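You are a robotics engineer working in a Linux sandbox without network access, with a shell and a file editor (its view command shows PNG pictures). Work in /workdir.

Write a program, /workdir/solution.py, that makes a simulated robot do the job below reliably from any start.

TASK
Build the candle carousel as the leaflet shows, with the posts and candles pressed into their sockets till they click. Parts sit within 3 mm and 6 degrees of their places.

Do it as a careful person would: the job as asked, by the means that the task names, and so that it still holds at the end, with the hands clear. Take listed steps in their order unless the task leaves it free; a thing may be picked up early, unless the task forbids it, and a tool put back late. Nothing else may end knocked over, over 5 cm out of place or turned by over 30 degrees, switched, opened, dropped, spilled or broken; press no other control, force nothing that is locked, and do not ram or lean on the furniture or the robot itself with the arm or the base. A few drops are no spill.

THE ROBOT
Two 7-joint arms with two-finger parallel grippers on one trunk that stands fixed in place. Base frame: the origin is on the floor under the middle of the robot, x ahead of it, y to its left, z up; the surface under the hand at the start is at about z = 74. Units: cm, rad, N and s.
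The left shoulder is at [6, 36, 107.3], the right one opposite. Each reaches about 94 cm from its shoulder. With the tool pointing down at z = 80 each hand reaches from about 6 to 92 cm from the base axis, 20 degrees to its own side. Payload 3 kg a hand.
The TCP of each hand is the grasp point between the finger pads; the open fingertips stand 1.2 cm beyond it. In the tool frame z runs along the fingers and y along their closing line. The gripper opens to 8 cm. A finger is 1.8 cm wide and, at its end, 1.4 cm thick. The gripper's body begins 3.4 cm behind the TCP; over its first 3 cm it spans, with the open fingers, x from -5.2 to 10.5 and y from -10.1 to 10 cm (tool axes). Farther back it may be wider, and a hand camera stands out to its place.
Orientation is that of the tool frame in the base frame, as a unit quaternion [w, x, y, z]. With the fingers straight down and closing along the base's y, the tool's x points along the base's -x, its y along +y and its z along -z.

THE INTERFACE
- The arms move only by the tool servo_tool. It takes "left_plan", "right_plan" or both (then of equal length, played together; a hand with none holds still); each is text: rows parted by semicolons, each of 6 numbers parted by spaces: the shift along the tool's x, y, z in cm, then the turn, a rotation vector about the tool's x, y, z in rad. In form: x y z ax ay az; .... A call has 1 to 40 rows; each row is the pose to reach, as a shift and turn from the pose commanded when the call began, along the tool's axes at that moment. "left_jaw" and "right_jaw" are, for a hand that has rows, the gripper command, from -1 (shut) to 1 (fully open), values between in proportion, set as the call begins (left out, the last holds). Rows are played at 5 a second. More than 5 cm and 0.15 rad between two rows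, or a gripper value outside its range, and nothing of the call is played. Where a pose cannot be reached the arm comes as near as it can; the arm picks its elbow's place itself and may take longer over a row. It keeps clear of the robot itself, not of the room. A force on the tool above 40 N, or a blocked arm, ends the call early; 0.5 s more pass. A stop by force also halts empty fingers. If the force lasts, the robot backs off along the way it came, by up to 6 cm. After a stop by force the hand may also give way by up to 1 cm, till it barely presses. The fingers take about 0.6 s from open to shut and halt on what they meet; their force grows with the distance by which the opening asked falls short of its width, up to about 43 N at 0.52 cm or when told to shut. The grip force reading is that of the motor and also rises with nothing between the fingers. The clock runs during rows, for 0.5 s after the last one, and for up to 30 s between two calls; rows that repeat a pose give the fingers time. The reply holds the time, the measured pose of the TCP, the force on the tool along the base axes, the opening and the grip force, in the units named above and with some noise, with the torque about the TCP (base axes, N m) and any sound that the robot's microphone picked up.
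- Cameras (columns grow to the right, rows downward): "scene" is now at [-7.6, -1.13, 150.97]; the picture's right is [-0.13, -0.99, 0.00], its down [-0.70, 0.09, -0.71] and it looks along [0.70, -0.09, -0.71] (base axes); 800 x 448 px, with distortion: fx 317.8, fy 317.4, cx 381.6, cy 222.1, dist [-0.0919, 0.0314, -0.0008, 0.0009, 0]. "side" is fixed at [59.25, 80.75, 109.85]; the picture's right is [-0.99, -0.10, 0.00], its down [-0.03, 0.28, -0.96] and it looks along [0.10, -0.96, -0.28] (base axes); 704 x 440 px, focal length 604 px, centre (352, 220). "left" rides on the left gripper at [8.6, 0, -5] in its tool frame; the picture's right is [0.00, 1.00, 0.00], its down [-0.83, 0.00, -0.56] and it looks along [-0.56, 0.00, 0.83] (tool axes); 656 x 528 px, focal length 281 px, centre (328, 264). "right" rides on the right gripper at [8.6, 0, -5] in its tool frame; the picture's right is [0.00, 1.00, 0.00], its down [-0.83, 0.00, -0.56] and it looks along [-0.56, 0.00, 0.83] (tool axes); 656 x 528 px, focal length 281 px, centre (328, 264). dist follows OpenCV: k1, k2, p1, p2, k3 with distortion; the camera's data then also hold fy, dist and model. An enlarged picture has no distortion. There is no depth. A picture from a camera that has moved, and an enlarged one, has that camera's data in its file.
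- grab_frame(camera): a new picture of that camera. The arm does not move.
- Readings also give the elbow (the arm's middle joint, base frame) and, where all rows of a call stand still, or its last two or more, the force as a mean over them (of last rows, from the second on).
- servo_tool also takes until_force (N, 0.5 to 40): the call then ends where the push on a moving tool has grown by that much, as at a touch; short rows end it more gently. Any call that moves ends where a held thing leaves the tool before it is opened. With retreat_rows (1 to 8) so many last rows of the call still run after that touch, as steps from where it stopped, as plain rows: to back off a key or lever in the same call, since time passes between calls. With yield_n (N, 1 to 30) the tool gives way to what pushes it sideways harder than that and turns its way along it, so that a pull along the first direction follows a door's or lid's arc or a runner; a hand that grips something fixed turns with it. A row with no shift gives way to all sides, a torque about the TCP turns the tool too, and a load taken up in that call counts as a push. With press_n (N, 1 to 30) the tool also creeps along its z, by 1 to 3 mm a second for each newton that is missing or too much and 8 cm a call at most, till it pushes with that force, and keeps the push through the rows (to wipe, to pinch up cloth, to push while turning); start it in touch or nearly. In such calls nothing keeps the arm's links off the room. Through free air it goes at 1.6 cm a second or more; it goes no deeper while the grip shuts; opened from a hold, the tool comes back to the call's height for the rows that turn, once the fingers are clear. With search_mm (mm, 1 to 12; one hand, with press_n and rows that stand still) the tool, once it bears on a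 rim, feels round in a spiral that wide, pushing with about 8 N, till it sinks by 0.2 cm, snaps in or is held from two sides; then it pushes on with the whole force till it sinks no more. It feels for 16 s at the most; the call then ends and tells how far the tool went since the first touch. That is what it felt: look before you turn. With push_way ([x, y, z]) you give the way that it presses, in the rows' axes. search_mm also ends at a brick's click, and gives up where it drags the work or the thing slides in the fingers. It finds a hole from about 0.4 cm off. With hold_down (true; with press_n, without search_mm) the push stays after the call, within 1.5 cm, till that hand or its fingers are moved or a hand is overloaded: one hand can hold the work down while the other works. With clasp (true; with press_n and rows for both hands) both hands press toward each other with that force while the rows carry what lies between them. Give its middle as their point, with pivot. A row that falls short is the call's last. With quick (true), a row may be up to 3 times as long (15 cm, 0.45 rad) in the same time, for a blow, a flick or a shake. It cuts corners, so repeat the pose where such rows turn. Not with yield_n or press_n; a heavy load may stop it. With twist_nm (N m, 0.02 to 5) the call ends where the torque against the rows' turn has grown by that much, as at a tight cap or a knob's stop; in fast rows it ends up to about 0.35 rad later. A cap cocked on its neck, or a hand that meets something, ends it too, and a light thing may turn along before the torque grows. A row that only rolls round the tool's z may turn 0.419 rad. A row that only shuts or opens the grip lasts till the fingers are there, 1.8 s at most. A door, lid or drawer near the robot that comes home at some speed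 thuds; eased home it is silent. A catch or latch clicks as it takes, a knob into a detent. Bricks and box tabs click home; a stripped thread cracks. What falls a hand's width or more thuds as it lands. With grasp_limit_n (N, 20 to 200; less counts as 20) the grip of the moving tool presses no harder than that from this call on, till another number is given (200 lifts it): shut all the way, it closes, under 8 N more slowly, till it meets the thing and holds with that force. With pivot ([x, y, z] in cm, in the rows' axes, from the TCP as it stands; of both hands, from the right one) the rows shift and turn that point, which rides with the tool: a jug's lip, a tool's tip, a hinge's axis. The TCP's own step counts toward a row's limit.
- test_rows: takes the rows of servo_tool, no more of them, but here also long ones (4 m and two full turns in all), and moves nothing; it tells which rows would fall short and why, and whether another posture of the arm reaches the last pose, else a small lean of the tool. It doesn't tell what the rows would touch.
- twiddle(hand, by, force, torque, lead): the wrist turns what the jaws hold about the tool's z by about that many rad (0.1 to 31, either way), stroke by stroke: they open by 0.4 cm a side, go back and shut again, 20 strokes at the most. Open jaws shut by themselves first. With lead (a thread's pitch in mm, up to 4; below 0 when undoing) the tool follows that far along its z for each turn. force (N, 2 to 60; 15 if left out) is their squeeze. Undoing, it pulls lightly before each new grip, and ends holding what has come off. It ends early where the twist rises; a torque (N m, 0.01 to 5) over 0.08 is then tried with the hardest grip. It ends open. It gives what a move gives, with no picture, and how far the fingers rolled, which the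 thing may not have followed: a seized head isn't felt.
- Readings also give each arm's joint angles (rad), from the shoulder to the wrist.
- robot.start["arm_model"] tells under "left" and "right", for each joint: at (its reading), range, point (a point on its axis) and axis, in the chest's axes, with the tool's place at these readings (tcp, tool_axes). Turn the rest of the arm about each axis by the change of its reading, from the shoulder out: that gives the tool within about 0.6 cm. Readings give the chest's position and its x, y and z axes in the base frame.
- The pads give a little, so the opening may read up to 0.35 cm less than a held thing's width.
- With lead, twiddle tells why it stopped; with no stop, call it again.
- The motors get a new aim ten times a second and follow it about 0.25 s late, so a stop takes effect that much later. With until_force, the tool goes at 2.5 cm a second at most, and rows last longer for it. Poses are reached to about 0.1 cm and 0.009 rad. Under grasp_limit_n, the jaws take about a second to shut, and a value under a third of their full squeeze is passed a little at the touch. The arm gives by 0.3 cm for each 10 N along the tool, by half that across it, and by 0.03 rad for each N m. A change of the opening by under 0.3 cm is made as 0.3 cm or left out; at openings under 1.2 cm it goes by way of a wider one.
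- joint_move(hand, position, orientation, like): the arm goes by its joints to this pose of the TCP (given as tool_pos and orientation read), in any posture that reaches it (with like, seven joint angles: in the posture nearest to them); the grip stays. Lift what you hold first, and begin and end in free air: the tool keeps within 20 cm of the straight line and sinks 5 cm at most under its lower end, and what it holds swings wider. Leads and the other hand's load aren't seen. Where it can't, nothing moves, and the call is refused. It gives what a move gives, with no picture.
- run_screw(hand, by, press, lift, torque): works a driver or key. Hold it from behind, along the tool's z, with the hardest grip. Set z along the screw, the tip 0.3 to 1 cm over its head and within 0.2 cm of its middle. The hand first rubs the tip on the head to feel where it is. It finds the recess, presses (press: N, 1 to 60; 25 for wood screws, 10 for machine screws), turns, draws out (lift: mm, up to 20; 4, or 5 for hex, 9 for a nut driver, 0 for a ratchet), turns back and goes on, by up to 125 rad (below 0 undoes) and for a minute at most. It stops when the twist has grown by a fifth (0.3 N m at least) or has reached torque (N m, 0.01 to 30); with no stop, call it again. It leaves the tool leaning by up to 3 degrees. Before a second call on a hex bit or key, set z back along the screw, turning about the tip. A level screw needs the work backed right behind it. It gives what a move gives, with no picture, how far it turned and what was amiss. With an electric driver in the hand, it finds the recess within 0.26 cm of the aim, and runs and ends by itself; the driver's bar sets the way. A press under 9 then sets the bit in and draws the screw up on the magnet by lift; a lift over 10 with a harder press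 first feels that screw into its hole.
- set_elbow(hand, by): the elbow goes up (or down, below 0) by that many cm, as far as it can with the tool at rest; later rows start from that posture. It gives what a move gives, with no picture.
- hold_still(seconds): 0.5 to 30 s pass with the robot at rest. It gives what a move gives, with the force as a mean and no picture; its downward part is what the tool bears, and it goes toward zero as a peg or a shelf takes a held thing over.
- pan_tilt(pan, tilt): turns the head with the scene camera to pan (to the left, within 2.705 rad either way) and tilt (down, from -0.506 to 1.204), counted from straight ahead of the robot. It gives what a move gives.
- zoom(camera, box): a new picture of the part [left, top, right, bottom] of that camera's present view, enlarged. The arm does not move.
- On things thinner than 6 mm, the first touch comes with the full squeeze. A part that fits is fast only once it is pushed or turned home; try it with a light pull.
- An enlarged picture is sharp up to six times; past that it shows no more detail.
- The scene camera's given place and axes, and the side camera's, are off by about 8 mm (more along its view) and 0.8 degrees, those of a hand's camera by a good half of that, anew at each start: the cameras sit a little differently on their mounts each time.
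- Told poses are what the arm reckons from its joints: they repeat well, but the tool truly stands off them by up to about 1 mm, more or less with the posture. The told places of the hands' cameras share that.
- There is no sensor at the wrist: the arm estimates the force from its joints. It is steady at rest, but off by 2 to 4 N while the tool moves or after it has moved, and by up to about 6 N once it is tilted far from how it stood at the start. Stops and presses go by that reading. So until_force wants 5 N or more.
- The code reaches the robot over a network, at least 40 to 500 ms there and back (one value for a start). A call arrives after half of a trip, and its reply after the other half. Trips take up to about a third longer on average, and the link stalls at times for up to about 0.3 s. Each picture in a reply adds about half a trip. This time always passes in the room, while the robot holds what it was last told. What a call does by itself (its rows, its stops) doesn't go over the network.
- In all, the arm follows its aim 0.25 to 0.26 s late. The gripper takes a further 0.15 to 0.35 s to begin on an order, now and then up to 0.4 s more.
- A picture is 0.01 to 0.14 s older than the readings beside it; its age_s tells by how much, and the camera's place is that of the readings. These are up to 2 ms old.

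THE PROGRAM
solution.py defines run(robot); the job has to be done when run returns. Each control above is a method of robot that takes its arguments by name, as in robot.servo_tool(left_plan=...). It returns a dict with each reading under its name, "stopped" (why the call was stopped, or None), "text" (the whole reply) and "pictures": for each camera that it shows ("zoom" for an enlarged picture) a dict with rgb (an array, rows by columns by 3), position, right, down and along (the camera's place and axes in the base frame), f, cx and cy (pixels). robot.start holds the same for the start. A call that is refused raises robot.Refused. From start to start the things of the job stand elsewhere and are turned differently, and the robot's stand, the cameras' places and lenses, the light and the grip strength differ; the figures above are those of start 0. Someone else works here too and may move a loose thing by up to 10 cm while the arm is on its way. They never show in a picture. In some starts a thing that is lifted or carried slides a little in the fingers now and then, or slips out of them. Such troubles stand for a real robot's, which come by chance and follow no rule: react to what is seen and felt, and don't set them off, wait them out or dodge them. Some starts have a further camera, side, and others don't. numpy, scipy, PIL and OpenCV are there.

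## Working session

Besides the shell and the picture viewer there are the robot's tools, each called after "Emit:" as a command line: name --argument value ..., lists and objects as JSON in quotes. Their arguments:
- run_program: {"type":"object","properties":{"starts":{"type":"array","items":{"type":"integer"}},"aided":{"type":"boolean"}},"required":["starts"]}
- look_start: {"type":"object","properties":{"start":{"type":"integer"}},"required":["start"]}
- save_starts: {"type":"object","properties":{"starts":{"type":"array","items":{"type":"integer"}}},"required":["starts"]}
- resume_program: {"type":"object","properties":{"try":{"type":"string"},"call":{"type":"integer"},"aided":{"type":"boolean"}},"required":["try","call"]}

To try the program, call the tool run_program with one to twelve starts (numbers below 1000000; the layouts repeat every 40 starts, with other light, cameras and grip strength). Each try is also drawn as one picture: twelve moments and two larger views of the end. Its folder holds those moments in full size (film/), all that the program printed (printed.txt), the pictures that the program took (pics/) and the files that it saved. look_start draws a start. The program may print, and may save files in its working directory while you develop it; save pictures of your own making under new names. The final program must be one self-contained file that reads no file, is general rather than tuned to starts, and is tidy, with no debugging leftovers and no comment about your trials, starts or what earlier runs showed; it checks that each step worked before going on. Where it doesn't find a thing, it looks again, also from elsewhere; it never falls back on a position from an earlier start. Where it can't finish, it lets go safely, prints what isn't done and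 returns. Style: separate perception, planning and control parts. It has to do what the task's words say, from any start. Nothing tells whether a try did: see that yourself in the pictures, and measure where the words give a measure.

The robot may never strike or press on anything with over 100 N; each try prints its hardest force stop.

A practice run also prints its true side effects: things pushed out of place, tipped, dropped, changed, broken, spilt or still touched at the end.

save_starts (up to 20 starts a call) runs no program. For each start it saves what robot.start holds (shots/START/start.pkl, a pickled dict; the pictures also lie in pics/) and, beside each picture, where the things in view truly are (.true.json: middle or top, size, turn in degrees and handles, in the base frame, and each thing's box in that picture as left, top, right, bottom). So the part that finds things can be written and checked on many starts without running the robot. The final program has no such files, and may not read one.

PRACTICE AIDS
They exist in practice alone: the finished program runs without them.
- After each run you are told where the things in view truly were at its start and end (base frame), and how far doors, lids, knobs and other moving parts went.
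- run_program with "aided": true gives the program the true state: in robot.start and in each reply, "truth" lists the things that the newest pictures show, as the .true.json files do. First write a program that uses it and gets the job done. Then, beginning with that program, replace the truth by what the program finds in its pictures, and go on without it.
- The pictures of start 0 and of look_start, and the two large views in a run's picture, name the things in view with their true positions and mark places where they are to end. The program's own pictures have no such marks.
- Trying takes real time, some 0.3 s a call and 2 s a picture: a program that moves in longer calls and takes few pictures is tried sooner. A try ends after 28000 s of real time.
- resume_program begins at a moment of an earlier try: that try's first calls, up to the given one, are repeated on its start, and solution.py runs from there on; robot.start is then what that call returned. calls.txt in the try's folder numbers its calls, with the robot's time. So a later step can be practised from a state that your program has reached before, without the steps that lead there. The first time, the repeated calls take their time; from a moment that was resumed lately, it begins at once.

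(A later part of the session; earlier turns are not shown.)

```bash
cd /workdir/dev/src; cat e_world.py f_kin.py
```

```text
SEEN, WELL_SEEN = 0.55, 0.82    # shares of a thing's outline that a picture has to show


class Part(Thing):
    """One part of the kit. Its host is the rack or the part that it sits in, if any."""

    def __init__(self, kind, at, host=None):
        super().__init__(kind.shape, at)
        self.kind, self.host = kind, host
        self.seat, self.held = None, False
        self.pressed, self.clicked = False, False
        self.slot = at if host else None    # where it sat in its rack

    @property
    def stands_free(self):
        """Whether it stands upright on the bare table."""
        return not self.host and not self.held and lean_of(self.at) < 2 * DEG


class Seat:
    """A place in the carousel. Its guides are the things that a part is lined up with."""

    def __init__(self, kind, host, local):
        self.kind, self.host, self.local = kind, host, local
        self.guides = [host] if isinstance(host, Part) else []

    @property
    def at(self):
        return self.host.at @ self.local

    def nearest(self, at):
        """Of the poses that fill the seat equally well, the one nearest to this pose."""
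        yaw = yaw_of(inv(self.at) @ at)
        spare = wrap(yaw, self.kind.period) if self.kind.period else 0.0
        return self.at @ flat(0, 0, 0, yaw - spare)

    def error(self, at):
        """How far a part at this pose is off to the side, too high, leaning and turned."""
        offset = inv(self.nearest(at)) @ at
        return math.hypot(*offset[:2, 3]), offset[2, 3], lean_of(offset), yaw_of(offset)

    def holds(self, at):
        side, height, lean, turn = self.error(at)
        return max(side, abs(height)) < 0.27 and max(lean, abs(turn)) < 5 * DEG

    def is_entered(self, at):
        """Whether a part at this pose only needs pushing home."""
        side, height, lean, turn = self.error(at)
        return (side < 0.45 and -0.5 < height < self.kind.entry - 0.2
                and max(lean, abs(turn)) < 9 * DEG)


class TenonSeat(Seat):
    """The crossbar's place, on the shoulders of the two posts."""

    def __init__(self, posts):
        super().__init__(CROSSBAR, posts[0], None)
        self.guides = posts

    @property
    def at(self):
        a, b = (post.point(0, 0, SHOULDER + 1.2) for post in self.guides)
        return flat(*((a + b) / 2 - 1.2 * EZ), math.atan2(*(b - a)[1::-1]))


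class SpindleSeat(Seat):
    """The spindle's place, in the turntable's hub and through the crossbar's middle hole."""

    def __init__(self, turntable, crossbar):
        super().__init__(SPINDLE, turntable, flat(0, 0, SPINDLE_FOOT))
        self.guides = [crossbar]

    @property
    def at(self):
        foot, crossbar = (self.host.at @ self.local)[:3, 3], self.guides[0]
        upright = flat(*foot, yaw_of(crossbar.at))
        return turned(upright, swing(EZ, crossbar.point(0, 0, 1.2) - foot), foot)


def leaflet(world):
    """The seats of the carousel, step by step as the leaflet has them."""
    base, turntable, crossbar, spindle = (world.of_kind(kind)[0]
                                          for kind in (BASE, TURNTABLE, CROSSBAR, SPINDLE))
    return [[Seat(TURNTABLE, base, flat(0, 0, PIN_COLLAR))],
            [Seat(TREE, turntable, flat(*at, 0.7)) for at in TREE_PLACES],
            [Seat(POST, base, flat(*at, SOCKET_FLOOR)) for at in POST_PLACES],
            [Seat(CANDLE, base, flat(*at, SOCKET_FLOOR)) for at in CANDLE_PLACES],
            [TenonSeat(world.of_kind(POST))],
            [SpindleSeat(turntable, crossbar)],
            [Seat(VANE, spindle, place) for place in VANE_PLACES]]


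class World:
    """Where the racks and the parts are, as far as the pictures have shown."""

    def __init__(self):
        self.racks, self.parts = [], []
        self.stages = []    # the leaflet's steps, each a list of seats

    def of_kind(self, kind):
        return [part for part in self.parts if part.kind is kind]

    def things(self, *left_out):
        return [thing for thing in self.racks + self.parts if thing not in left_out]

    def open_stages(self):
        """The free seats of each step of the leaflet that is not done."""
        taken = [part.seat for part in self.parts]
        stages = ([seat for seat in stage if seat not in taken] for stage in self.stages)
        return [seats for seats in stages if seats]

    def spares(self, kind):
        """The parts of a kind that are not built in, in the order in which they are best taken:
        stray ones first, and of the vanes the hardest to reach while all seats are still free."""
        far_first = -1 if kind is VANE else 1
        return sorted((part for part in self.of_kind(kind) if not part.seat),
                      key=lambda part: (part.host in self.racks, far_first * part.middle[0]))

    def homes(self, part):
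        """The poses at which a lost part may still sit, or may have dropped into a hole."""
        holes = [part.slot] * (part.slot is not None)
        holes += [seat.nearest(part.at) for seats in self.open_stages()[:1] for seat in seats
                  if seat.kind is part.kind]
        return [part.at] * bool(part.host) + [at for at in holes
                                              if math.dist(at[:2, 3], part.at[:2, 3]) < 3]

    def bare_places(self):
        """Places on the table, one cm apart, that no known thing stands on."""
        places = grid(*WORK_AREA, 1.0)
        feet = [[0, 0, 0], *(point for thing in self.things() for point in thing.cloud
                             if point[2] < TABLE + 0.5)]
        return places[cKDTree(feet).query(places + TABLE * EZ)[0] > 0.9]

    def family(self, thing):
        """The thing and all that it carries."""
        return [thing, *(member for part in self.parts if part.host is thing
                         for member in self.family(part))]

    def move(self, thing, at):
        change = at @ inv(thing.at)
        for member in self.family(thing):
            member.at = change @ member.at

    def freedom(self, thing, sigmas, frame=None):
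        frame = thing.at if frame is None else frame
        return Freedom(sigmas, *((member, frame) for member in self.family(thing)))

    def on_table(self, thing, shift=0.4, turn=0.05):
        return self.freedom(thing, (shift, shift, 0.04, 0, 0, turn), pose(thing.middle))

    def fit(self, views, things, freedoms, reach=0.4):
        """Fits the things to the views; returns for each how much of its outline was found.

        The first view is the one whose arm will act, so the others yield to it."""
        slack = [Freedom([0.12 if i else 0.04] * 3 + [0.002 if i else 0.001] * 3, (view, view.at))
                 for i, view in enumerate(views)]
        searches = fit_edges(views, things, freedoms + slack, self.things(), reach)
        return [support([s for s in searches if s.thing is thing]) for thing in things]

    def shows(self, views, part):
        """Whether the views bear out a part's pose, as far as other things do not hide it."""
        searches = [EdgeSearch(view, part, self.things(), 0) for view in views]
        searches = [search for search in searches if search.count > 20]
        return not searches or max(search.support() for search in searches) > 0.4

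    def anchor(self, views, *left_out):
        """Corrects the poses of views from afar by the large things that they show."""
        large = [thing for thing in self.racks + self.of_kind(BASE) if thing not in left_out]
        slack = [Freedom([0.15] * 3 + [0.004] * 3, (view, view.at)) for view in views]
        fit_edges(views, large, slack, self.things(*left_out))
        return views

    def fit_at_seat(self, views, part, freedom, seat):
        """Fits a part together with its seat's guides; tells how well the worst of them is seen."""
        base = self.of_kind(BASE)[0]
        freedoms = [freedom, self.on_table(base, 0.15, 0.005)]
        freedoms += [self.freedom(guide, (0.05, 0.05, 0.06, 0.008, 0.008, 0.05))
                     for guide in seat.guides if guide is not base]
        return min(self.fit(views, [part, *seat.guides], freedoms))

    def fit_loose(self, views, part):
        """Fits a part that lies on the table, even if it has been nudged by a cm or two."""
        found = self.fit(views, [part], [self.on_table(part)])[0]
        if found < 0.8:
            first = part.at
            turn = 0.3 if part.kind.folds or not part.stands_free else 0.0
            self.move(part, confirm(views, part.kind.things, first, 0.35, 2.4, turn)[1])
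            self.fit(views, [part], [self.on_table(part)])
            again = self.fit(views, [part], [self.on_table(part)])[0]
            if again > found + 0.03:
                return again
            self.move(part, first)
        return found

    def fit_best(self, views, part, starts, freedom):
        """Fits a part from each of these poses and keeps the best fit, the first if in doubt."""
        fits = []
        for at in starts:
            self.move(part, at)
            self.fit(views, [part], [freedom()], 0.6)
            if part.kind is SPINDLE:
                find_holes(views, part)
            fits.append((self.fit(views, [part], [freedom()])[0], part.at))
        found, at = max(fits, key=lambda fit: fit[0] + 0.015 * (fit is fits[0]))
        self.move(part, at)
        return found

    def fit_closely(self, views, part, starts=None):
        """Fits a part that may be a little off in any way."""
        return self.fit_best(views, part, starts or [part.at],
                             lambda: self.freedom(part, [0.3] * 3 + [0.1] * 3, pose(part.middle)))

    def fit_anywhere(self, views, part):
        """Fits a part that is near its pose but may lie or lean in any way."""
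        kind, others = part.kind, self.things(*self.family(part))
        score, at = climb([without(view, others) for view in views], kind, part.at, others)
        if score < 0.25:
            return 0.0
        found = self.fit_closely(views, part, [at] if kind.twin is None else [at, kind.double(at)])
        if kind is CROSSBAR and part.at[2, 2] < 0:
            part.at = kind.double(kind.double(part.at))
        return found

    def fit_resting(self, views, part):
        """Fits a part that is about at its place, whichever way it has come to rest."""
        kind, others, guess = part.kind, self.things(*self.family(part)), part.at
        bare, place = [without(view, others) for view in views], part.point(*kind.shape.centre)
        starts = []
        for rest, period in kind.rests:
            poses = [shifted(at, place * (1, 1, 0)) for at in all_round(kind.shape, rest, period, 1)]
            at = best_match(bare, kind.things, poses, lattice([EX, EY], 2.4, 0.4), 0.5, others)[1]
            either_way = kind.twin is END_OVER_END and lean_of(at) > 1
            starts += [at, kind.double(at)] if either_way else [at]
        found = self.fit_best(views, part, starts, lambda: self.on_table(part, 0.4, 0.1))
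        if found < WELL_SEEN and kind is not BASE:
            on_table, part.at = part.at, guess
            anywhere = self.fit_anywhere(views, part)
            if anywhere > found + 0.05:
                return anywhere
            part.at = on_table
        return found

    def fit_in_place(self, views, part):
        """Fits a part that sits in or on something, within its play."""
        if part.kind is SPINDLE and lean_of(part.at) < 10 * DEG:
            find_holes(views, part)
        frame = pose(part.point(*part.kind.grips[0].point))
        play = self.freedom(part, (0.2, 0.2, 0.06, 0.02, 0.02, 0.05), frame)
        return self.fit(views, [part], [play])[0]

    def fit_held(self, views, part, tool):
        """Fits a part in the fingers, even if it has slid or turned between them."""
        kind, others, (across, closing, along) = part.kind, self.things(part), tool[:3, :3].T
        bare, at = [without(view, others) for view in views], part.at
        for angles, span, step in ((np.arange(-72, 73, 8), 3, 0.5), (np.arange(-4, 5, 2), 0.6, 0.2)):
            poses = [turned(at, angle * DEG * closing, tool[:3, 3]) for angle in angles]
            at = best_match(bare, kind.things, poses, lattice([across, along], span, step),
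                            max(step, 0.3), others)[1]
        change = np.linalg.norm(apply(at, kind.shape.cloud) - part.cloud, axis=1).max()
        return self.fit_best(views, part, [part.at, at] if change > 0.35 else [part.at],
                             lambda: Freedom((0.3, 0.06, 0.3, 0.012, 0.05, 0.05), (part, tool)))

    def lodge(self, part):
        """Works out from a part's pose what it sits in or lies on."""
        part.host = part.seat = None
        for seat in itertools.chain(*self.open_stages()):
            ready = all(guide.seat or guide.kind is BASE for guide in seat.guides)
            if (seat.kind is part.kind and ready and seat.holds(part.at)
                    and part.clicked == part.kind.clicks):
                part.host, part.seat = seat.host, seat
                return
        cloud = part.cloud
        lowest = cloud[cloud[:, 2].argmin()]
        if lowest[2] > TABLE + 0.45:
            part.host = min(self.things(*self.family(part)),
                            key=lambda thing: cdist([lowest], thing.cloud).min())
        elif lean_of(part.at) < 5 * DEG:
            x, y, _ = part.at[:3, 3]
            self.move(part, flat(x, y, TABLE, yaw_of(part.at)))


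def support(searches):
    searches = [search for search in searches if search.count]
    counts = [search.outline.sum() for search in searches]
    return float(np.dot([search.support() for search in searches], counts)) / max(sum(counts), 1)


def read_table(views_by_hand):
    """Finds the kit in pictures taken from several sides; the first of each hand's pictures is an
    overview. Returns the world, each hand's camera correction, and the names of missing things."""
    world, missing = World(), []
    views = [view for some_views in views_by_hand for view in some_views]
    mounts = [Freedom([0.4] * 3 + [0.01] * 3, *((view, view.at) for view in some_views))
              for some_views in views_by_hand]
    freedoms = mounts + [Freedom([0.04] * 3 + [0.001] * 3, (view, view.at)) for view in views]

    def find(model, period, turns, count, margin):
        bare = world.bare_places()
        places = [at @ flat(0, 0, 0, turn) for lead, *_ in views_by_hand
                  for at in scan(lead, model.shape, flat(0, 0, TABLE), period, bare, count + 2)
                  for turn in turns]
        matches = apart([confirm(views, model.things, at, margin) for at in places], count, 3)
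        missing.extend([model.name] * (count - len(matches)))
        return [at for _, at in matches]

    def find_loose(kind, count, margin):
        for at in find(kind, kind.period, [0], count, margin):
            world.parts.append(Part(kind, at))
            freedoms.append(world.on_table(world.parts[-1], 1.0, 0.1))

    def adjust(reach):
        loose = [part for part in world.parts if not part.host]
        fit_edges(views, loose + world.racks, freedoms, world.parts, reach)

    find_loose(BASE, 1, 0.6)
    adjust(1.5)
    for rack in RACKS:
        for at in find(rack, math.pi, rack.turns, 1, 0.4):
            block = Thing(rack.shape, at)
            world.racks.append(block)
            world.parts += [Part(kind, at @ slot, block) for kind, slot in rack.slots]
            freedoms.append(world.on_table(block))
    adjust(0.8)
    for kind, count in ((CROSSBAR, 1), (TURNTABLE, 1), (TREE, 2)):
        find_loose(kind, count, 0.4)
    adjust(0.8)
    for part in world.parts:
        if support([EdgeSearch(view, part, world.things(), 0)
                    for view in best_views(views, part)]) < 0.4:
            missing.append(part.kind.name)
    if not missing:
        world.stages = leaflet(world)
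    return world, [mount.total for mount in mounts], missing


def likely_places(world, views, part):
    """The poses at which the views may show a lost part, standing or lying, the likeliest first."""
    kind, others = part.kind, world.things(*world.family(part))
    views = [without(view, others) for view in views]
    shifts = grid((-2, 2), (-2, 2), 0.5)
    if kind is not BASE:
        shifts = np.vstack([shifts + height * EZ for height in (0, 1, 2, 3, 4)])
    matches = [best_match(views, kind.things, [at], shifts, 0.5, others)
               for view, (rest, period) in itertools.product(views, kind.rests)
               for at in scan(view, kind.shape, rest, period, grid(*WORK_AREA, 1.0), 4)]
    return [at for score, at in apart(matches, 4, 1.5) if score > 0.15]


def find_holes(views, spindle):
    """Turns the spindle so that its square holes lie on the dark spots of its hub."""
    turns = np.arange(-30, 30, 2) * DEG
    spots = np.array([[apply(spindle.at @ flat(0, 0, 0, turn), place[:3, 3])
                       for place in VANE_PLACES] for turn in turns])
    dark = np.zeros(len(turns))
    for view in views:
        pixels = view.project(spots)[0]
        hidden = ~view.shows(pixels)
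        for blocker in (spindle, *view.blockers):
            above = spots.reshape(-1, 3) + 0.1 * spindle.at[:3, 2]
            hidden |= blocker.hides(above, view.eye).reshape(hidden.shape)
        if not hidden.all():
            light = view.sample(pixels).mean(2)
            dark += np.where(hidden, 0, ramp(-light / np.median(light[~hidden]), -0.8, -0.3)).sum(1)
    if dark.max() > 1:
        turn = turns[sum(np.roll(dark, step) for step in range(-2, 3)).argmax()]
        spindle.at = spindle.at @ flat(0, 0, 0, turn)


# ======================================================================================
# Planning
# ======================================================================================

class Chain:
    """The joints of one arm."""
    PITCH, SWIVEL, ELBOW, ROLL = 1, 2, 3, 6
    STRETCHED = 0.47    # the elbow's reading when the arm is straight

    def __init__(self, model, chest):
        self.zero = np.array(model["at"])
        self.ready = np.array([0.1, 0.13, 0.08, 1.9, 0.0, 1.1, 0.2])    # fingers down, well in reach
        self.low, self.high = np.array(model["range"]).T
        # An upper arm that leans far back or swivels far tends to flip over at the shoulder.
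        self.low[self.PITCH], self.low[self.SWIVEL], self.high[self.SWIVEL] = -0.4, -1.6, 1.6
        self.points = apply(chest, model["point"])
        self.axes = unit(model["axis"]) @ chest[:3, :3].T
        self.tool = chest @ pose(model["tcp"], np.array(model["tool_axes"]).T)

    def forward(self, joints):
        """The tool's pose, and a point and the direction of each joint's axis."""
        turn, shift = np.eye(3), np.zeros(3)
        points, axes = np.empty((7, 3)), np.empty((7, 3))
        for i, change in enumerate(joints - self.zero):
            points[i], axes[i] = turn @ self.points[i] + shift, turn @ self.axes[i]
            turn = turn @ rot(self.axes[i] * change)
            shift = points[i] - turn @ self.points[i]
        return pose(shift, turn) @ self.tool, points, axes

    def follow(self, goal, seed):
        """Joint angles near the seed that reach the goal, whatever the limits; None if too far."""
        joints = np.array(seed, float)
        for _ in range(20):
            tool, points, axes = self.forward(joints)
            error = np.r_[(goal[:3, 3] - tool[:3, 3]) / 30,
                          cv2.Rodrigues(goal[:3, :3] @ tool[:3, :3].T)[0].ravel()]
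            if np.linalg.norm(error) < 1e-3:
                return joints
            jacobian = np.vstack([np.cross(axes, tool[:3, 3] - points).T / 30, axes.T])
            step = jacobian.T @ np.linalg.solve(jacobian @ jacobian.T + 1e-4 * np.eye(6), error)
            joints += step * min(1, 0.5 / np.abs(step).max())
            joints[self.ELBOW] = max(joints[self.ELBOW], self.STRETCHED + 0.02)
        return None

    def reach(self, goal, seed):
        """Like follow, but the wrist may roll either way round to get there."""
        seed = np.array(seed, float)
        seed[self.ROLL] += yaw_of(goal @ inv(self.forward(seed)[0]))
        joints = self.follow(goal, seed)
        if joints is not None:
            middle = (self.low[self.ROLL] + self.high[self.ROLL]) / 2
            joints[self.ROLL] = middle + wrap(joints[self.ROLL] - middle)
        return joints

    def slack(self, joints):
        """How far the joints are from their limits and the arm from being straight."""
        if joints is None:
            return -1.0
        return min((joints - self.low).min(), (self.high - joints).min(),
                   joints[self.ELBOW] - self.STRETCHED)

    def forearm(self, joints):
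        """Points along the middle of the forearm and the wrist."""
        tool, points, _ = self.forward(joints)
        elbow, wrist, back = points[3], points[5], apply(tool, -20.7 * EZ)
        return np.vstack([np.linspace(elbow, wrist, 8), (wrist + back) / 2, back])


class Leg:
    """A straight way of the tool, along which it turns about the vertical and tips evenly."""

    def __init__(self, start, goal, long_way=False):
        self.start, self.goal = start, goal
        self.twist = yaw_of(goal @ inv(start))
        self.tip = rotvec(rot(-self.twist * EZ) @ goal[:3, :3] @ start[:3, :3].T)
        if long_way:
            self.twist -= math.copysign(2 * math.pi, self.twist)
        self.shift = goal[:3, 3] - start[:3, 3]
        self.length = np.linalg.norm(self.shift)
        self.turn = math.hypot(self.twist, np.linalg.norm(self.tip))

    def at(self, share):
        return pose(self.start[:3, 3] + share * self.shift,
                    rot(share * self.twist * EZ) @ rot(share * self.tip) @ self.start[:3, :3])

    def steps(self, length, turn):
        """How many steps of at most this length and turn it takes."""
        return max(1, math.ceil(self.length / length), math.ceil(self.turn / turn))

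    def poses(self, length, turn):
        count = self.steps(length, turn)
        return [self.at((i + 1) / count) for i in range(count)]
```

```bash
cd /workdir/dev/src; cat g_plan.py
```

```text
class Space:
    """The room that one arm has among the things and, if it is given, the other arm."""
    ARM_RADIUS, ARM_MARGIN = 6.0, 3.0
    HAND_BALLS = np.array([(0, -7.5, -6.5), (0, 0, -6.5), (0, 7.5, -6.5), (6.5, 0, -6.5),
                           (0, 0, -2), (0, 0, -14)])

    def __init__(self, chain, things, other_arm=None):
        self.chain, self.other_arm = chain, other_arm
        self.points = np.concatenate([thing.cloud for thing in things])
        self.tree = cKDTree(self.points)

    @staticmethod
    def balls(chain, tool, joints):
        """Middles of balls of the arm's radius that fill the hand and the forearm."""
        return np.vstack([apply(tool, Space.HAND_BALLS), chain.forearm(joints)])

    def hand_room(self, tool, gap):
        """The least distance from the hand to the things, up to a few cm."""
        shape = hand_shape(round(gap, 1))
        near = apply(inv(tool), self.points)
        near = near[((near > shape.bounds[0] - 4) & (near < shape.bounds[1] + 4)).all(1)]
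        return min(solid.distance(near).min(initial=4) for solid in shape.solids)

    def room(self, tool, joints, gap, load=None):
        """The same for all of the arm and its load, a cloud of points in the tool frame."""
        rooms = [self.hand_room(tool, gap),
                 self.nearest(self.chain.forearm(joints), 10) - self.ARM_RADIUS]
        if load is not None:
            rooms.append(self.nearest(apply(tool, load), 4))
        if self.other_arm is not None:
            apart_by = cdist(self.balls(self.chain, tool, joints), self.other_arm).min()
            rooms.append(apart_by - 2 * self.ARM_RADIUS - self.ARM_MARGIN)
        return min(rooms)

    def nearest(self, points, most):
        return min(self.tree.query(points, distance_upper_bound=most)[0].min(), most)


def over_table(tool, gap, load=None):
    """How high the lowest point of the hand and its load is above the table."""
    points = [solid.tips for solid in hand_shape(round(gap, 1)).solids]
    return apply(tool, np.vstack(points if load is None else [*points, load]))[:, 2].min() - TABLE


def plan_route(space, start, joints, goal, gap, load, margin):
    """Legs that take the tool to the goal, as low as is safe; None if there is no such way."""
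    chain = space.chain
    end_joints = chain.reach(goal, joints)
    if end_joints is None:
        return None

    def room(tool, angles):
        return min(space.room(tool, angles, gap, load), over_table(tool, gap, load))

    ends = [(start, room(start, joints)), (goal, room(goal, end_joints))]

    def needed(tool):
        """Near its ends a route may be as tight as they are."""
        return min(margin, *(end_room - 0.2 + 0.3 * math.dist(tool[:2, 3], end[:2, 3])
                             + 1.5 * np.linalg.norm(tool[:3, :3] - end[:3, :3])
                             for end, end_room in ends))

    def passable(legs, need):
        angles, least_slack = joints, min(0.06, chain.slack(joints) - 0.02)
        for tool in (tool for leg in legs for tool in leg.poses(2.5, 0.2)):
            angles = chain.follow(tool, angles)
            if chain.slack(angles) < least_slack or room(tool, angles) < need(tool):
                return False
        return True

    def headroom(tool, angles):
        """The height up to which the tool can rise straight from a pose."""
        while tool[2, 3] < CEILING:
            angles = chain.follow(shifted(tool, 1.5 * EZ), angles)
            if chain.slack(angles) < 0.15:
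                break
            tool = shifted(tool, 1.5 * EZ)
        return tool[2, 3]

    def at_height(tool, height):
        return shifted(tool, (height - tool[2, 3]) * EZ)

    roll = end_joints[chain.ROLL] - joints[chain.ROLL]
    likely = abs(Leg(start, goal).twist - roll) > math.pi
    tops = headroom(start, joints), headroom(goal, end_joints)
    for long_way in (likely, not likely):
        direct = Leg(start, goal, long_way)
        if passable([direct], lambda tool: margin + 1.5):
            return [direct]
        for height in np.arange(min(max(start[2, 3], goal[2, 3]), CEILING - 1), CEILING, 1.5):
            up, over = (at_height(end, np.clip(height, end[2, 3], top))
                        for end, top in zip((start, goal), tops))
            across = [Leg(up, over, long_way)]
            if height > min(tops):
                summit = at_height(direct.at(0.5), height)
                across = [Leg(up, summit), Leg(summit, over)]
            legs = [leg for leg in (Leg(start, up), *across, Leg(over, goal))
                    if leg.length > 0.01 or leg.turn > 0.001]
            if passable(legs, needed):
                return legs
    return None


CEILING = TABLE + 46
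HOVER = 0.7             # how far above its entry a part is lined up
SITE_YAW = -35 * DEG    # the line of the posts, along the left arm's reach
SPINS = np.arange(24) * 15 * DEG
MEETING_PLACES = np.array([(60, 0, 110), (64, 0, 100), (60, 15, 104), (60, -15, 104)])
PARTING = 12.0          # how far the hands draw back from each other round a handover


def stance_cost(space, seed, tool, gap, lift):
    """How awkward it is to come straight down by lift to this pose; infinite if it can't be."""
    chain = space.chain
    if over_table(tool, gap) < 0.1 or tilt_of(tool) > 50 * DEG or abs(tool[2, 1]) > 0.35:
        return math.inf
    joints = chain.reach(tool, seed)
    slack, room = chain.slack(joints), 4.0
    for height in np.linspace(0, lift, 4):
        raised = shifted(tool, height * EZ)
        joints = chain.follow(raised, joints) if slack > 0 else None
        slack = min(slack, chain.slack(joints))
        if slack < 0.12 or (room := min(room, space.room(raised, joints, gap))) < 0.12:
            return math.inf
    above = min(space.hand_room(shifted(raised, height * EZ), gap) for height in (3, 6, 9))
    return (4 * max(0, 0.5 - slack) + 1.5 * max(0, 1.6 - room) + 0.5 * max(0, 2 - above)
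            + 0.1 * abs(joints[chain.ROLL] + 0.3))


class Placing:
    """A way to put a part into a seat: the tool's pose when the part sits there."""

    def __init__(self, cost, seat, tool, goal):
        self.cost, self.seat, self.tool, self.goal = cost, seat, tool, goal


class Picking:
    """A way for a hand to take a part: hold is the tool's pose in the part, and roll a small lean
    of the tool for the sake of reach, which the part follows once it is free."""

    def __init__(self, cost, hand, part, grip, hold, roll=0.0):
        self.cost, self.hand, self.part, self.grip = cost, hand, part, grip
        self.hold, self.roll = hold, roll
        self.placing = None    # how it goes on, if the hand can place the part from this hold
        self.meeting = None    # the part's pose in the air, if it is taken from the other hand

    @property
    def tool(self):
        return self.part.at @ self.hold @ pose(rotation=rot(self.roll * EX))


def cheapest(plans):
    return min((plan for plan in plans if plan and plan.cost < math.inf),
               key=lambda plan: plan.cost, default=None)


def proper_holds(hand, part):
    """The ways for a hand to hold a part so that it can be put in its place, the usual first."""
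    kind, itself = part.kind, Space(None, [Thing(part.shape, np.eye(4))])
    choices = [(grip, pitch) for grip in kind.grips for pitch in grip.pitches]
    for rank, (grip, pitch) in enumerate(choices):
        for spin in (0, math.pi) if kind.flats else SPINS:
            hold = pose(grip.point, tool_axes(spin, pitch))
            blind = kind is VANE and spin > 0    # the hand's camera does not see the peg
            if itself.hand_room(hold, grip.opening) > 0.05:
                yield Picking(0.4 * rank + 1.5 * blind, hand, part, grip, hold)


def spare_holds(hand, part):
    """The ways for a hand to take a part across its length as it lies."""
    heading = math.atan2(*(part.at[:2, :3] @ part.kind.long_axis)[::-1])
    itself = Space(None, [part])
    for order, grip in enumerate(part.kind.spares):
        for (rank, pitch), way in itertools.product(enumerate(grip.pitches), (0, math.pi)):
            tool = drawn_back(pose(part.point(*grip.point), tool_axes(heading + way, pitch)), 0.7)
            tool = shifted(tool, np.clip(0.12 - over_table(tool, grip.opening), 0, 0.4) * EZ)
            if itself.hand_room(tool, grip.opening) > 0.05:
                yield Picking(0.6 * order + 0.15 * rank, hand, part, grip, inv(part.at) @ tool)


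class Planner:
    """Chooses how parts are handled. Its whim, which the job raises after each setback, blurs the
    costs, so that a step which failed is not tried in the same way again."""

    def __init__(self, world, hands):
        self.world, self.hands = world, hands
        self.whim, self.chance = 0.0, np.random.default_rng(0)

    def blur(self):
        return self.whim * self.chance.random()

    def space(self, hand, part):
        return Space(hand.chain, self.world.things(*self.world.family(part)))

    def placing(self, hand, part, hold, gap, seats):
        """The least awkward way to put a part that is held like this into one of the seats."""
        kind, space = part.kind, self.space(hand, part)
        turns = np.arange(kind.folds) * kind.period if kind.folds else SPINS
        goals = [(seat, seat.at @ flat(0, 0, 0, turn)) for seat in seats for turn in turns]
        return cheapest(Placing(stance_cost(space, hand.joints, goal @ hold, gap, kind.entry + 4)
                                + self.blur(), seat, goal @ hold, goal) for seat, goal in goals)

    def with_placing(self, pickings, seats):
        """The cheapest of the pickings once the placing is counted in, or None."""
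        best, placings = None, {}
        for plan in sorted(pickings, key=lambda plan: plan.cost):
            if plan.cost >= (best.cost if best else math.inf):
                break
            kind, (x, y) = plan.part.kind, plan.hold[:2, 1]
            spin = wrap(math.atan2(y, x) + 0.01, kind.period) if kind.folds else 0.0
            alike = (plan.hand, plan.grip, round(plan.hold[2, 0], 2), round(spin, 2))
            if alike not in placings:
                placings[alike] = self.placing(plan.hand, plan.part, plan.hold,
                                               plan.grip.opening, seats)
            plan.placing = placings[alike]
            plan.cost += plan.placing.cost if plan.placing else math.inf
            best = cheapest([best, plan])
        return best

    def picking(self, part, seats):
        """The least awkward way to take a part straight to one of the seats, or None."""
        plans, rolls = [], (0, -4 * DEG, 4 * DEG) if part.kind.flats and part.host else (0,)
        for hand in self.hands:
            space, crossing = self.space(hand, part), -0.03 * hand.sign * part.middle[1]
            for usual, roll in itertools.product(proper_holds(hand, part), rolls):
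                plan = Picking(usual.cost, hand, part, usual.grip, usual.hold, roll)
                plan.cost += (stance_cost(space, hand.joints, plan.tool, plan.grip.opening, 6)
                              + 4 * abs(roll) + crossing + self.blur())
                plans.append(plan)
        return self.with_placing(plans, seats)

    def rescue(self, part, seats):
        """A way to pick up a fallen part, if possible so that the other hand can take it over."""
        plans, best = [], None
        for hand in self.hands:
            space = self.space(hand, part)
            for plan in spare_holds(hand, part):
                plan.cost += stance_cost(space, hand.joints, plan.tool, plan.grip.opening, 6)
                plan.cost += self.blur()
                plans.append(plan)
        for plan in sorted(plans, key=lambda plan: plan.cost)[:10]:
            if plan.cost + 2 >= (best.cost if best else math.inf):
                break
            taking = self.handover(plan.hand, part, plan.hold, plan.grip.opening, seats)
            plan.cost += taking.cost - taking.placing.cost if taking else 20
            best = cheapest([best, plan])
        return best

    def handover(self, giver, part, held_by, gap, seats):
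        """How the other hand can take over a part that the giver holds like this, or None."""
        body, plans = Space(None, [Thing(hand_shape(round(gap, 1)), held_by)]), []
        for plan in proper_holds(giver.other, part):
            coming = [drawn_back(plan.hold, way) for way in (0, 2, 4, 8)]
            going = [shifted(plan.hold, way * held_by[:3, 2]) for way in (2, 4, 8)]
            room = min(body.hand_room(tool, plan.grip.opening) for tool in coming + going)
            if room > 0.2:
                plan.cost += 2 * max(0, 2 - room) + self.blur()
                plans.append(plan)
        space, plans = self.space(giver, part), sorted(plans, key=lambda plan: plan.cost)[:6]
        for plan in plans:
            cost, plan.meeting = min(((meeting_cost(space, giver, at @ held_by, at @ plan.hold), at)
                                      for at in meeting_poses(giver, held_by, plan.hold)),
                                     key=lambda option: option[0] + self.blur())
            plan.cost += cost
        return self.with_placing(plans, seats)


def meeting_poses(giver, held_by, hold):
    """Poses of a part in mid-air at which each hand comes to it from its own side."""
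    def frame(down, across):
        return np.c_[across, down, np.cross(across, down)]

    across = unit(held_by[:3, 2] - hold[:3, 2])
    down = unit(np.cross(across, np.cross(held_by[:3, 2] + 0.01 * held_by[:3, 0], across)))
    facing = frame(-EZ, -giver.sign * EY) @ frame(down, across).T
    middle = (held_by[:3, 3] + hold[:3, 3]) / 2
    for place, yaw, tip in itertools.product(MEETING_PLACES, (-30, 0, 30), (0, 30, 60, 90)):
        turn = rot(yaw * DEG * EZ) @ rot(-tip * DEG * EY) @ facing
        yield pose(place - turn @ middle, turn)


def meeting_cost(space, giver, giving, taking):
    """How awkward it is for the two hands to meet at these poses; infinite if they can't."""
    cost, forearms = 0, []
    for hand, tool in ((giver, giving), (giver.other, taking)):
        joints = hand.chain.reach(tool, hand.chain.ready)
        if hand.chain.slack(joints) < 0.25 or over_table(tool, OPEN) < 6:
            return math.inf
        apart_at = drawn_back(tool, PARTING)
        slack = min(hand.chain.slack(joints), hand.chain.slack(hand.chain.follow(apart_at, joints)))
        forearms.append(hand.chain.forearm(joints))
        if slack < 0.2 or space.hand_room(tool, OPEN) < 3 or space.nearest(forearms[-1], 10) < 9:
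            return math.inf
        cost += 4 * max(0, 0.6 - slack) + 0.5 * tilt_of(tool) + 0.1 * np.ptp(joints - hand.chain.ready)
    return cost if cdist(*forearms).min() > 2 * Space.ARM_RADIUS + 4 else math.inf


def viewpoints(hand, space, target, keys, blockers, other_eye, blur):
    """Poses of the tool from which the hand's camera sees the key points round a target, the best
    first. They look at it from another side than the other hand's camera."""
    eye_now = (hand.tool @ hand.mount)[:3, 3]
    rated = []
    for heading, dip, distance in itertools.product(SPINS, np.array([22, 35, 48]) * DEG,
                                                    (25, 31, 37)):
        sight = rot(heading * EZ) @ rot(dip * EY) @ EX
        eye = target - distance * sight
        if hand.sign * (eye - target)[1] < 4:
            continue
        axes = tool_axes(heading, max(0, 45 * DEG - dip))
        cost = (distance / 12 + math.dist(eye, eye_now) / 40 + blur()
                + 6 * abs(sight @ unit(target - other_eye)) ** 2)
        rated.append((cost, eye, pose(eye - axes @ hand.mount[:3, 3], axes)))
    found = []
    for cost, eye, tool in sorted(rated, key=lambda entry: entry[0]):
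        if len(found) >= 3 and cost > found[2][0]:
            break
        joints = hand.chain.reach(tool, hand.joints)
        if (hand.chain.slack(joints) < 0.25 or over_table(tool, OPEN) < 3
                or space.room(tool, joints, OPEN) < 3):
            continue
        hidden = np.any([blocker.hides(keys, eye) for blocker in blockers], axis=0)
        found = sorted([*found, (cost + 8 * hidden.mean(), tool)], key=lambda entry: entry[0])
    return [tool for _, tool in found[:6]]


def key_points(kind, at):
    """Points on the foot of a part at this pose, and under them where it will enter."""
    cloud = kind.shape.cloud
    foot = cloud[(cloud[:, 2] < kind.shape.bounds[0, 2] + 1.0)
                 & (np.hypot(cloud[:, 0], cloud[:, 1]) < (1 if kind is VANE else 10))]
    if kind is CROSSBAR:
        foot = foot[np.abs(foot[:, 0]) > 6]
    points = apply(at, foot[some(np.arange(len(foot)), 24)])
    return np.vstack([points, points - (HOVER - 0.2) * EZ])


def sweep(base, site):
    """The base at some points of its way to a site."""
    return [Thing(base.shape, at) for at in Leg(base.at, site).poses(3, 9)]


def well_placed(base):
    """Whether both arms reach all of the base's sockets where it stands."""
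    x, y = base.at[:2, 3]
    return x < 70 and -13 < y < 5 and abs(wrap(yaw_of(base.at) - SITE_YAW, math.pi)) < 25 * DEG


def plan_site(world, base):
    """A pose for the base near the robot's middle, and the loose parts that are in its way."""
    yaw = yaw_of(base.at) + wrap(SITE_YAW - yaw_of(base.at), math.pi)
    others = world.things(*world.family(base))
    options = []
    for x, y, _ in grid((65, 68), (-11, 3), 1.0):
        site = flat(x, y, base.at[2, 3], yaw)
        way = cKDTree(np.linspace(base.at[:2, 3], (x, y), 8))
        hit = [thing for thing in others if way.query(thing.cloud[::5, :2])[0].min() < 13.0]
        if all(isinstance(thing, Part) and not thing.host for thing in hit):
            options.append((x + abs(y + 2) / 2 + 6 * len(hit), site, hit))
    if not options:
        raise Trouble("there is no room for the base")
    return min(options, key=lambda option: option[0])[1:]


def plan_slide(hands, world, base, site):
    """The least awkward way to slide the base to the site by one of its wooden sockets."""
    grip, plans = BASE.grips[0], []
    for hand in hands:
        space = Space(hand.chain, world.things(base))
        for end, spin in itertools.product((0, math.pi), SPINS[::2]):
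            hold = flat(0, 0, 0, end) @ pose(grip.point, tool_axes(spin))
            start = hand.chain.reach(base.at @ hold, hand.joints)
            if start is None or hand.chain.slack(hand.chain.follow(site @ hold, start)) < 0.3:
                continue
            cost = sum(stance_cost(space, hand.joints, at @ hold, grip.opening, 6)
                       for at in (base.at, site))
            plans.append(Picking(cost + 0.3 * (1 + math.cos(spin)), hand, base, grip, hold))
    return cheapest(plans)


def free_spots(world, part, keep_clear, views):
    """Some seats on the bare table, well clear of all things, for a part that is in the way."""
    clouds = [thing.cloud[::4, :2] for thing in (*world.things(part), *keep_clear)]
    tree = cKDTree(np.concatenate(clouds))
    table = Thing(None, flat(0, 0, TABLE))
    ring = 3.5 * np.c_[np.cos(SIXTHS), np.sin(SIXTHS), 0 * SIXTHS]
    spots = []
    for (x, y, _), yaw in itertools.product(grid((58, 76), WORK_AREA[1], 2.0), (0, math.pi / 2)):
        outline = apply(flat(x, y, TABLE, yaw), part.shape.cloud[::15] * (1, 1, 0))
        if tree.query(outline[:, :2])[0].min() < 4:
            continue
        around = (outline[:, None] + ring).reshape(-1, 3)
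        bare = np.max([view.like(view.project(around)[0], GREY, 2) for view in views], axis=0)
        if bare.min() > 0.5:
            spots.append((-math.dist((x, y), part.middle[:2]), flat(x, y, 0, yaw)))
    return [Seat(part.kind, table, at) for _, at in apart(spots, 6, 4)]
```

```bash
cd /workdir/dev/src; cat h_control.py z_debug.py
```

```text
# ======================================================================================
# Control
# ======================================================================================

class Trouble(Exception):
    """A step did not go as planned; the job looks again and has another go."""


class Lost(Trouble):
    """A part is not where it was thought to be."""

    def __init__(self, part, how):
        super().__init__(f"the {part.kind.name} {how}")
        self.part = part


class Askew(Trouble):
    """A part sits otherwise in the fingers than was thought, so the step is planned anew."""


class Link:
    """The robot and its newest readings."""

    def __init__(self, robot):
        self.robot, self.readings = robot, robot.start
        self.clicks = 0    # how often something was heard to snap home

    def call(self, name, **arguments):
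        try:
            reply = getattr(self.robot, name)(**arguments)
        except self.robot.Refused as refusal:
            raise Trouble(f"{name} was refused: {refusal}") from refusal
        if "left_tool_pos" in reply:
            self.readings = reply
        sounds = [line for line in reply["text"].splitlines() if line.startswith("heard")]
        self.clicks += any("snap" in sound or "click" in sound for sound in sounds)
        return reply


class Hand:
    """One arm with its gripper and its camera."""
    ROW_LENGTH, ROW_TURN = 4.5, 0.14

    def __init__(self, link, side):
        self.link, self.side = link, side
        self.sign = 1 if side == "left" else -1
        start = link.readings
        chest = pose(start["chest position"], np.array(start["chest axes"]).T)
        self.chain = Chain(start["arm_model"][side], chest)
        self.lens = View(start["pictures"][side])
        self.told_mount = inv(self.tool) @ self.lens.at
        self.fix = np.eye(4)    # the camera's true pose in the frame of its told one
        self.white = 128.0
        self.aim = self.tool    # the pose that the arm was last told, which rows are counted from
        self.other = None
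        self.load, self.hold = None, None    # the part in the fingers, and the tool's pose in it
        self.grip = None

    def reading(self, name):
        return self.link.readings[f"{self.side}_{name}"]

    @property
    def tool(self):
        w, x, y, z = self.reading("orientation")
        return pose(self.reading("tool_pos"), Rotation.from_quat([x, y, z, w]).as_matrix())

    @property
    def joints(self):
        return np.array(self.reading("joint angles"))

    @property
    def gap(self):
        return self.reading("finger_gap")

    @property
    def mount(self):
        return self.told_mount @ self.fix

    @property
    def body(self):
        return Thing(hand_shape(round(self.gap, 1)), self.tool)

    def picture(self, points=None, margin=1.0):
        """A new picture, enlarged to show these points with a margin."""
        if points is None:
            picture = self.link.call("grab_frame", camera=self.side)["pictures"][self.side]
        else:
            self.lens.at = self.tool @ self.mount
            box = self.lens.window(points, margin)
            picture = self.link.call("zoom", camera=self.side, box=box)["pictures"]["zoom"]
        fingers = Thing(hand_shape(round(self.gap, 1), camera=False), self.tool)
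        return View(picture, self.fix, self.white, [fingers, self.other.body])

    def play(self, poses, gap=None, **options):
        """Runs the tool through the poses, in as many calls as that takes."""
        if gap is not None:
            options[f"{self.side}_jaw"] = float(np.clip(2 * gap / OPEN - 1, -1, 1))
        while True:
            back = inv(self.aim)
            rows = [np.r_[(back @ goal)[:3, 3], rotvec(back @ goal)] for goal in poses[:40]]
            rows = list(itertools.takewhile(lambda row: np.linalg.norm(row[3:]) < 2.8, rows))
            options[f"{self.side}_plan"] = "; ".join(
                " ".join(f"{value:.4f}" for value in row) for row in rows)
            reply = self.link.call("servo_tool", **options)
            lag = Leg(poses[len(rows) - 1], self.tool)
            self.aim = self.tool if reply["stopped"] else lag.at(0.3 * (lag.length < 0.35))
            poses = poses[len(rows):]
            self.mind_load("left the tool" in reply["text"])
            self.other.mind_load(False)
            if reply["stopped"] or not poses:
                return reply

    def mind_load(self, gone):
        """Carries the part in the fingers along, and notices when it is gone."""
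        if not self.load:
            return
        part = self.load
        part.at = self.tool @ inv(self.hold)
        if gone or self.gap < 0.2 * self.grip.width:
            self.load, part.held = None, False
            raise Lost(part, "slipped out of the fingers")

    def glide(self, leg, gap=None):
        """Follows a leg through free air, starting and ending gently."""
        for _ in range(2):
            count = leg.steps(self.ROW_LENGTH / 1.5, self.ROW_TURN / 1.5)
            shares = np.arange(1, count + 1) / count
            reply = self.play([leg.at(share * share * (3 - 2 * share)) for share in shares], gap)
            leg = Leg(self.tool, leg.goal)
            if leg.length < 0.5 and leg.turn < 0.04 and not reply["stopped"]:
                return
            self.aim = self.tool
            if reply["stopped"] or leg.length > 3:
                break
        raise Trouble(f"the {self.side} arm fell short of its goal")

    def follow(self, legs, gap=None):
        """Follows a route; the fingers are set once they are clear of where they were."""
        for number, leg in enumerate(legs):
            self.glide(leg, gap if number == min(1, len(legs) - 1) else None)
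        if gap is not None and abs(self.gap - gap) > 0.4:
            self.set_gap(gap)

    def feel(self, goal, force, row=0.5):
        """Goes slowly to a pose, unless it meets this force; tells how much of the way is left."""
        leg = Leg(self.aim, goal)
        reply = self.play(leg.poses(row, 0.04), until_force=force)
        left = (goal[:3, 3] - self.tool[:3, 3]) @ unit(leg.shift)
        if reply["stopped"] and leg.length > 0.1:
            self.aim = leg.at(1 - left / leg.length)
        return left

    def shift(self, way, force, row=0.5):
        return self.feel(shifted(self.aim, way), force, row)

    def wiggle(self, way):
        """Feels round in a small spiral till the part in the fingers sinks along the way."""
        push_way = [float(value) for value in way @ self.aim[:3, :3]]
        self.play([self.aim] * 2, press_n=8, search_mm=3, push_way=push_way)
        self.aim = self.tool

    def press(self, way, force):
        self.shift((0.9 + force / 15) * way, force, row=0.15)

    def centre(self, spot):
        """Nudges the tool till, by its readings, the origin of its load is right over a spot."""
        for _ in range(4):
            error = (spot - self.load.at[:3, 3]) * (1, 1, 0)
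            if np.linalg.norm(error) < 0.04:
                return
            self.play([shifted(self.aim, 0.8 * error)] * 2)

    def raise_elbow(self):
        """Brings the elbow back up when many turns of the tool have swung it aside."""
        if abs(self.joints[self.chain.SWIVEL]) > 0.7:
            self.link.call("set_elbow", hand=self.side, by=15)

    def set_gap(self, gap):
        self.play([self.aim] * 4, gap)

    def grasp(self, grip):
        """Shuts the fingers on a part; tells whether they found it as wide as they should."""
        self.set_gap(0)
        if grip.width - grip.give < self.gap < grip.width + 0.12:
            return True
        self.set_gap(grip.opening)
        return False

    def carry(self, part, grip, hold):
        self.load, self.grip, self.hold, part.held = part, grip, hold, True

    def release(self):
        self.load.held, self.load = False, None
        self.set_gap(self.grip.opening)




# ---- development hooks
import pickle as _pk, time as _tm, traceback as _tb
np.set_printoptions(suppress=True, precision=2, linewidth=200)
_LOG = open('log.txt', 'w'); _N = [0]; _T0 = _tm.time()
def _log(*a):
    print(*a, file=_LOG, flush=True)
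_print = print
def print(*a, **k):
    _print(*([_N[0]] if 'file' not in k else []), *a, **k)
    if 'file' not in k: _print('##', *a, file=_LOG, flush=True)
_vi = View.__init__
def _vinit(s, picture, *a, **k):
    _vi(s, picture, *a, **k); s.picture = picture
View.__init__ = _vinit
_call = Link.call
_TRUTH = {}
def _lcall(s, name, **a):
    import sys
    r = _call(s, name, **a); _N[0] += 1
    f = sys._getframe(1); st = []
    while f is not None and len(st) < 9:
        if f.f_code.co_name not in ('play', 'shift', '_lcall', 'run', 'build', 'advance', 'glide', 'follow', 'picture', '_glide', '_take', '_jadv', '_jlo', '_hce', '_jcs', 'feel', '<listcomp>', '<module>') and f.f_globals is globals(): st.append(f.f_code.co_name)
        f = f.f_back
    side = 'left' if 'left_plan' in a else 'right' if 'right_plan' in a else a.get('camera', a.get('hand'))
    line = f"{_N[0]} t={r.get('t')} {name[:5]} {side} {'<'.join(st[:3])}"
    if name not in ('zoom', 'grab_frame') and side in ('left', 'right'):
        line += f" n={a.get(side + '_plan', '').count(';') + 1} {({k: (round(v, 2) if isinstance(v, float) else v) for k, v in a.items() if 'plan' not in k}) or ''} p={r[side + '_tool_pos']} F={r[side + '_ft_force']} gap={r[side + '_finger_gap']} q={np.round(r[side + '_joint angles'], 1)}"
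    ex = [l for l in r['text'].split('\n') if l.strip() and 'joints allow' not in l and 'stops so far' not in l and not l.startswith(('t:', 'left_', 'right_', 'chest', 'head', 'truth'))]
    if name not in ('zoom', 'grab_frame') and (ex or r['stopped']): line += f"\n      TEXT {ex} STOP {r['stopped']}"
    if r.get('truth'): _TRUTH['t'] = r['truth']
    _log(line)
    return r
Link.call = _lcall
def _name(t):
    return t.kind.name if hasattr(t, 'kind') else 'rack'
def _draw(v, things, blockers, label):
    im = np.clip(v.rgb, 0, 255).astype(np.uint8)[..., ::-1].copy()
    for t in things:
        e, o = visible_edges(v, t, [*things, *blockers], most=700)
        for (x, y), k in zip(v.project(e.point)[0], o): cv2.circle(im, (int(x * 16), int(y * 16)), 12, (255, 255, 0) if k else (255, 0, 0), -1, cv2.LINE_AA, 4)
    cv2.putText(im, label, (4, 14), 0, .5, (0, 255, 255), 1)
    return im
_fit = World.fit
def _wfit(s, views, things, freedoms, *a, **k):
    import sys
    who = sys._getframe(1).f_code.co_name; who = sys._getframe(2).f_code.co_name if who.startswith('fit_') else who; al = s.things()
    _pk.dump(dict(who=who, views=[dict(picture=v.picture, at=v.at, white=np.median((v.picture['rgb'][::9, ::9] + 1e-6) / (v.rgb[::9, ::9] + 1e-6) * 128, axis=(0, 1)), hands=[b.at for b in v.blockers], gaps=[float(b.shape.solids[-2].bounds[0, 1] * 2) for b in v.blockers]) for v in views],
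                  world=[(_name(t), t.at, al.index(t.host) if getattr(t, 'host', None) in al else None) for t in al], things=[al.index(t) for t in things if t in al], truth=_TRUTH.get('t')), open(f'fit_{_N[0]:03d}.pkl', 'wb'))
    r = _fit(s, views, things, freedoms, *a, **k)
    _log('   FIT', who, [(_name(t), round(float(x), 2), np.round(t.middle, 2).tolist(), round(yaw_of(t.at) / DEG, 1), round(lean_of(t.at) / DEG, 1)) for t, x in zip(things, r)], 'moves', [np.r_[f.value[:3], f.value[3:] / DEG] for f in freedoms])
    for t in things:
        c = [x for x in _TRUTH.get('t', []) if _name(t) in x['name'] and 'centre' in x]
        if c:
            x = min(c, key=lambda x: math.dist(x['centre'], t.middle)); _log('      TRUE', _name(t), x['centre'], x['yaw'], x['tilt'], x['foot_top_z'])
    cv2.imwrite(f'fit_{_N[0]:03d}.jpg', np.hstack([_draw(v, things, al, f'{_N[0]} {who} {np.round(r, 2)}') for v in views]), [1, 88])
    return r
World.fit = _wfit
def _off(hand, seat):
    return np.r_[(hand.load.at[:3, 3] - seat.at[:3, 3])[:2], seat.error(hand.load.at)[1:] * np.array([1, 1 / DEG, 1 / DEG])]
_lo = Job.lower
def _jlo(s, hand, seat, *a):
    o = _off(hand, seat); r = _lo(s, hand, seat, *a); _log('   LOWER', seat.kind.name, o, _off(hand, seat)); return r
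Job.lower = _jlo
_ce = Hand.centre
def _hce(s, spot):
    o = (s.load.at[:3, 3] - spot)[:2]; n = _N[0]; _ce(s, spot); _log('   CENTRE', s.load.kind.name, o, _N[0] - n, (s.load.at[:3, 3] - spot)[:2])
Hand.centre = _hce
_cs = Job.check_seated
def _jcs(s, hand, part):
    seat = part.seat
    try: return _cs(s, hand, part)
    finally: _log('   SEATED', part.kind.name, np.round(seat.error(part.at), 2), part.clicked)
Job.check_seated = _jcs
_run = run
def run(robot):
    try:
        _run(robot)
    except Exception:
        print(' | '.join(l.strip() for l in _tb.format_exc().split('\n') if l.strip() and '~' not in l and '^' not in l)[-420:])
    print('calls', _N[0], 'real', round(_tm.time() - _T0), 'cpu', round(_tm.process_time()))

# ---- state for resuming, and injected troubles
def _state(j):
    w = j.world; al = w.things(); seats = [s for st in w.stages for s in st]
    return dict(things=[(_name(t), t.at, al.index(t.host) if getattr(t, 'host', None) in al else None,
                         seats.index(t.seat) if getattr(t, 'seat', None) else None, getattr(t, 'clicked', 0), getattr(t, 'slot', None),
                         [r.shape for r in RACKS].index(t.shape) if t in w.racks else None) for t in al],
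                hands=[(h.fix, h.white, h.aim) for h in j.hands], doubted=[al.index(p) for p in j.doubted], wary=j.wary)
def _restore(j, d, over):
    w = j.world; K = {k.name: k for k in (BASE, TURNTABLE, TREE, POST, CANDLE, CROSSBAR, SPINDLE, VANE)}; al = []
    for name, at, host, seat, clicked, slot, rack in d['things']:
        t = Thing(RACKS[rack].shape, at) if name == 'rack' else Part(K[name], at); al.append(t); (w.racks if name == 'rack' else w.parts).append(t)
    w.stages = leaflet(w); seats = [s for st in w.stages for s in st]
    for t, (name, at, host, seat, clicked, slot, rack) in zip(al, d['things']):
        if name != 'rack': t.host, t.seat, t.clicked, t.slot = None if host is None else al[host], None if seat is None else seats[seat], clicked, slot
    for h, (h.fix, h.white, h.aim) in ((h, x) for h, x in zip(j.hands, d['hands'])): pass
    j.doubted, j.wary = [al[i] for i in d['doubted']], d['wary']
    j.overviews = [View(p, h.fix, h.white) for p, h in zip(over, j.hands)]
_adv = Job.advance
def _jadv(s):
    if s.world.parts and not any(h.load for h in s.hands):
        _pk.dump(_state(s), open(f'state_{_N[0]:03d}.pkl', 'wb')); _log('   STATE', _N[0])
        if not hasattr(s, '_o'): s._o = 1; _pk.dump([v.picture for v in s.overviews], open('over.pkl', 'wb'))
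        if STOP_AFTER and s.setbacks > 4: return False
        if STOP_AFTER and _DONE and not s.doubted and all(p.seat for p in _DONE) and not INJECT: return False
    try: return _adv(s)
    except (ValueError, cv2.error):
        print(' | '.join(l.strip() for l in _tb.format_exc().split('\n') if l.strip() and '~' not in l and '^' not in l)[-420:]); raise
Job.advance = _jadv
_ji = Job.__init__
def _jinit(s, robot):
    if not RESUME:
        _pk.dump(robot.start, open('start.pkl', 'wb')); return _ji(s, robot)
    d = f'/workdir/runs/{RESUME[0]}/'
    class R: start = _pk.load(open(d + 'start.pkl', 'rb'))
    _pk.dump(R.start, open('start.pkl', 'wb'))
    _ji(s, R); link = s.hands[0].link; link.robot = robot; _N[0] = RESUME[1]
    link.readings = robot.start if 'left_tool_pos' in robot.start else robot.hold_still(seconds=0.5)
    _N[0] += 'left_tool_pos' not in robot.start
    _restore(s, _pk.load(open(d + f'state_{RESUME[1]:03d}.pkl', 'rb')), _pk.load(open(d + 'over.pkl', 'rb')))
Job.__init__ = _jinit
_DONE = []; _RNG = np.random.default_rng()
_gl = Hand.glide
def _glide(s, leg, gap=None):
    k = s.load and s.load.kind.name
    if k in INJECT and INJECT[k][0] == 'drop' and np.linalg.norm(leg.shift[:2]) > 4:
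        share = INJECT.pop(k)[1]; share = _RNG.uniform(0.05, 0.95) if share is None else share
        part = s.load; _DONE.append(part); _gl(s, Leg(leg.start, leg.at(share))); s.load = None
        s.set_gap(s.grip.width + 1.6); s.set_gap(0); s.load = part
        print('INJECT drop', k, np.round(part.middle, 1), 'gap', s.gap); s.mind_load(True)
    return _gl(s, leg, gap)
Hand.glide = _glide
_th = Job.take_hold
def _take(s, p):
    k = p.part.kind.name
    if k in INJECT and INJECT[k][0] == 'slide':
        _, along, angle = INJECT.pop(k); usual = p.hold; _DONE.append(p.part)
        p.hold = shifted(usual, along * EZ) @ pose(rotation=rot(angle * DEG * EY)); give = p.grip.give; p.grip.give = 2
        _th(s, p); p.grip.give = give; print('INJECT slide', k, along, angle)
        p.hand.hold = p.hold = usual
        return
    _th(s, p)
Job.take_hold = _take
```

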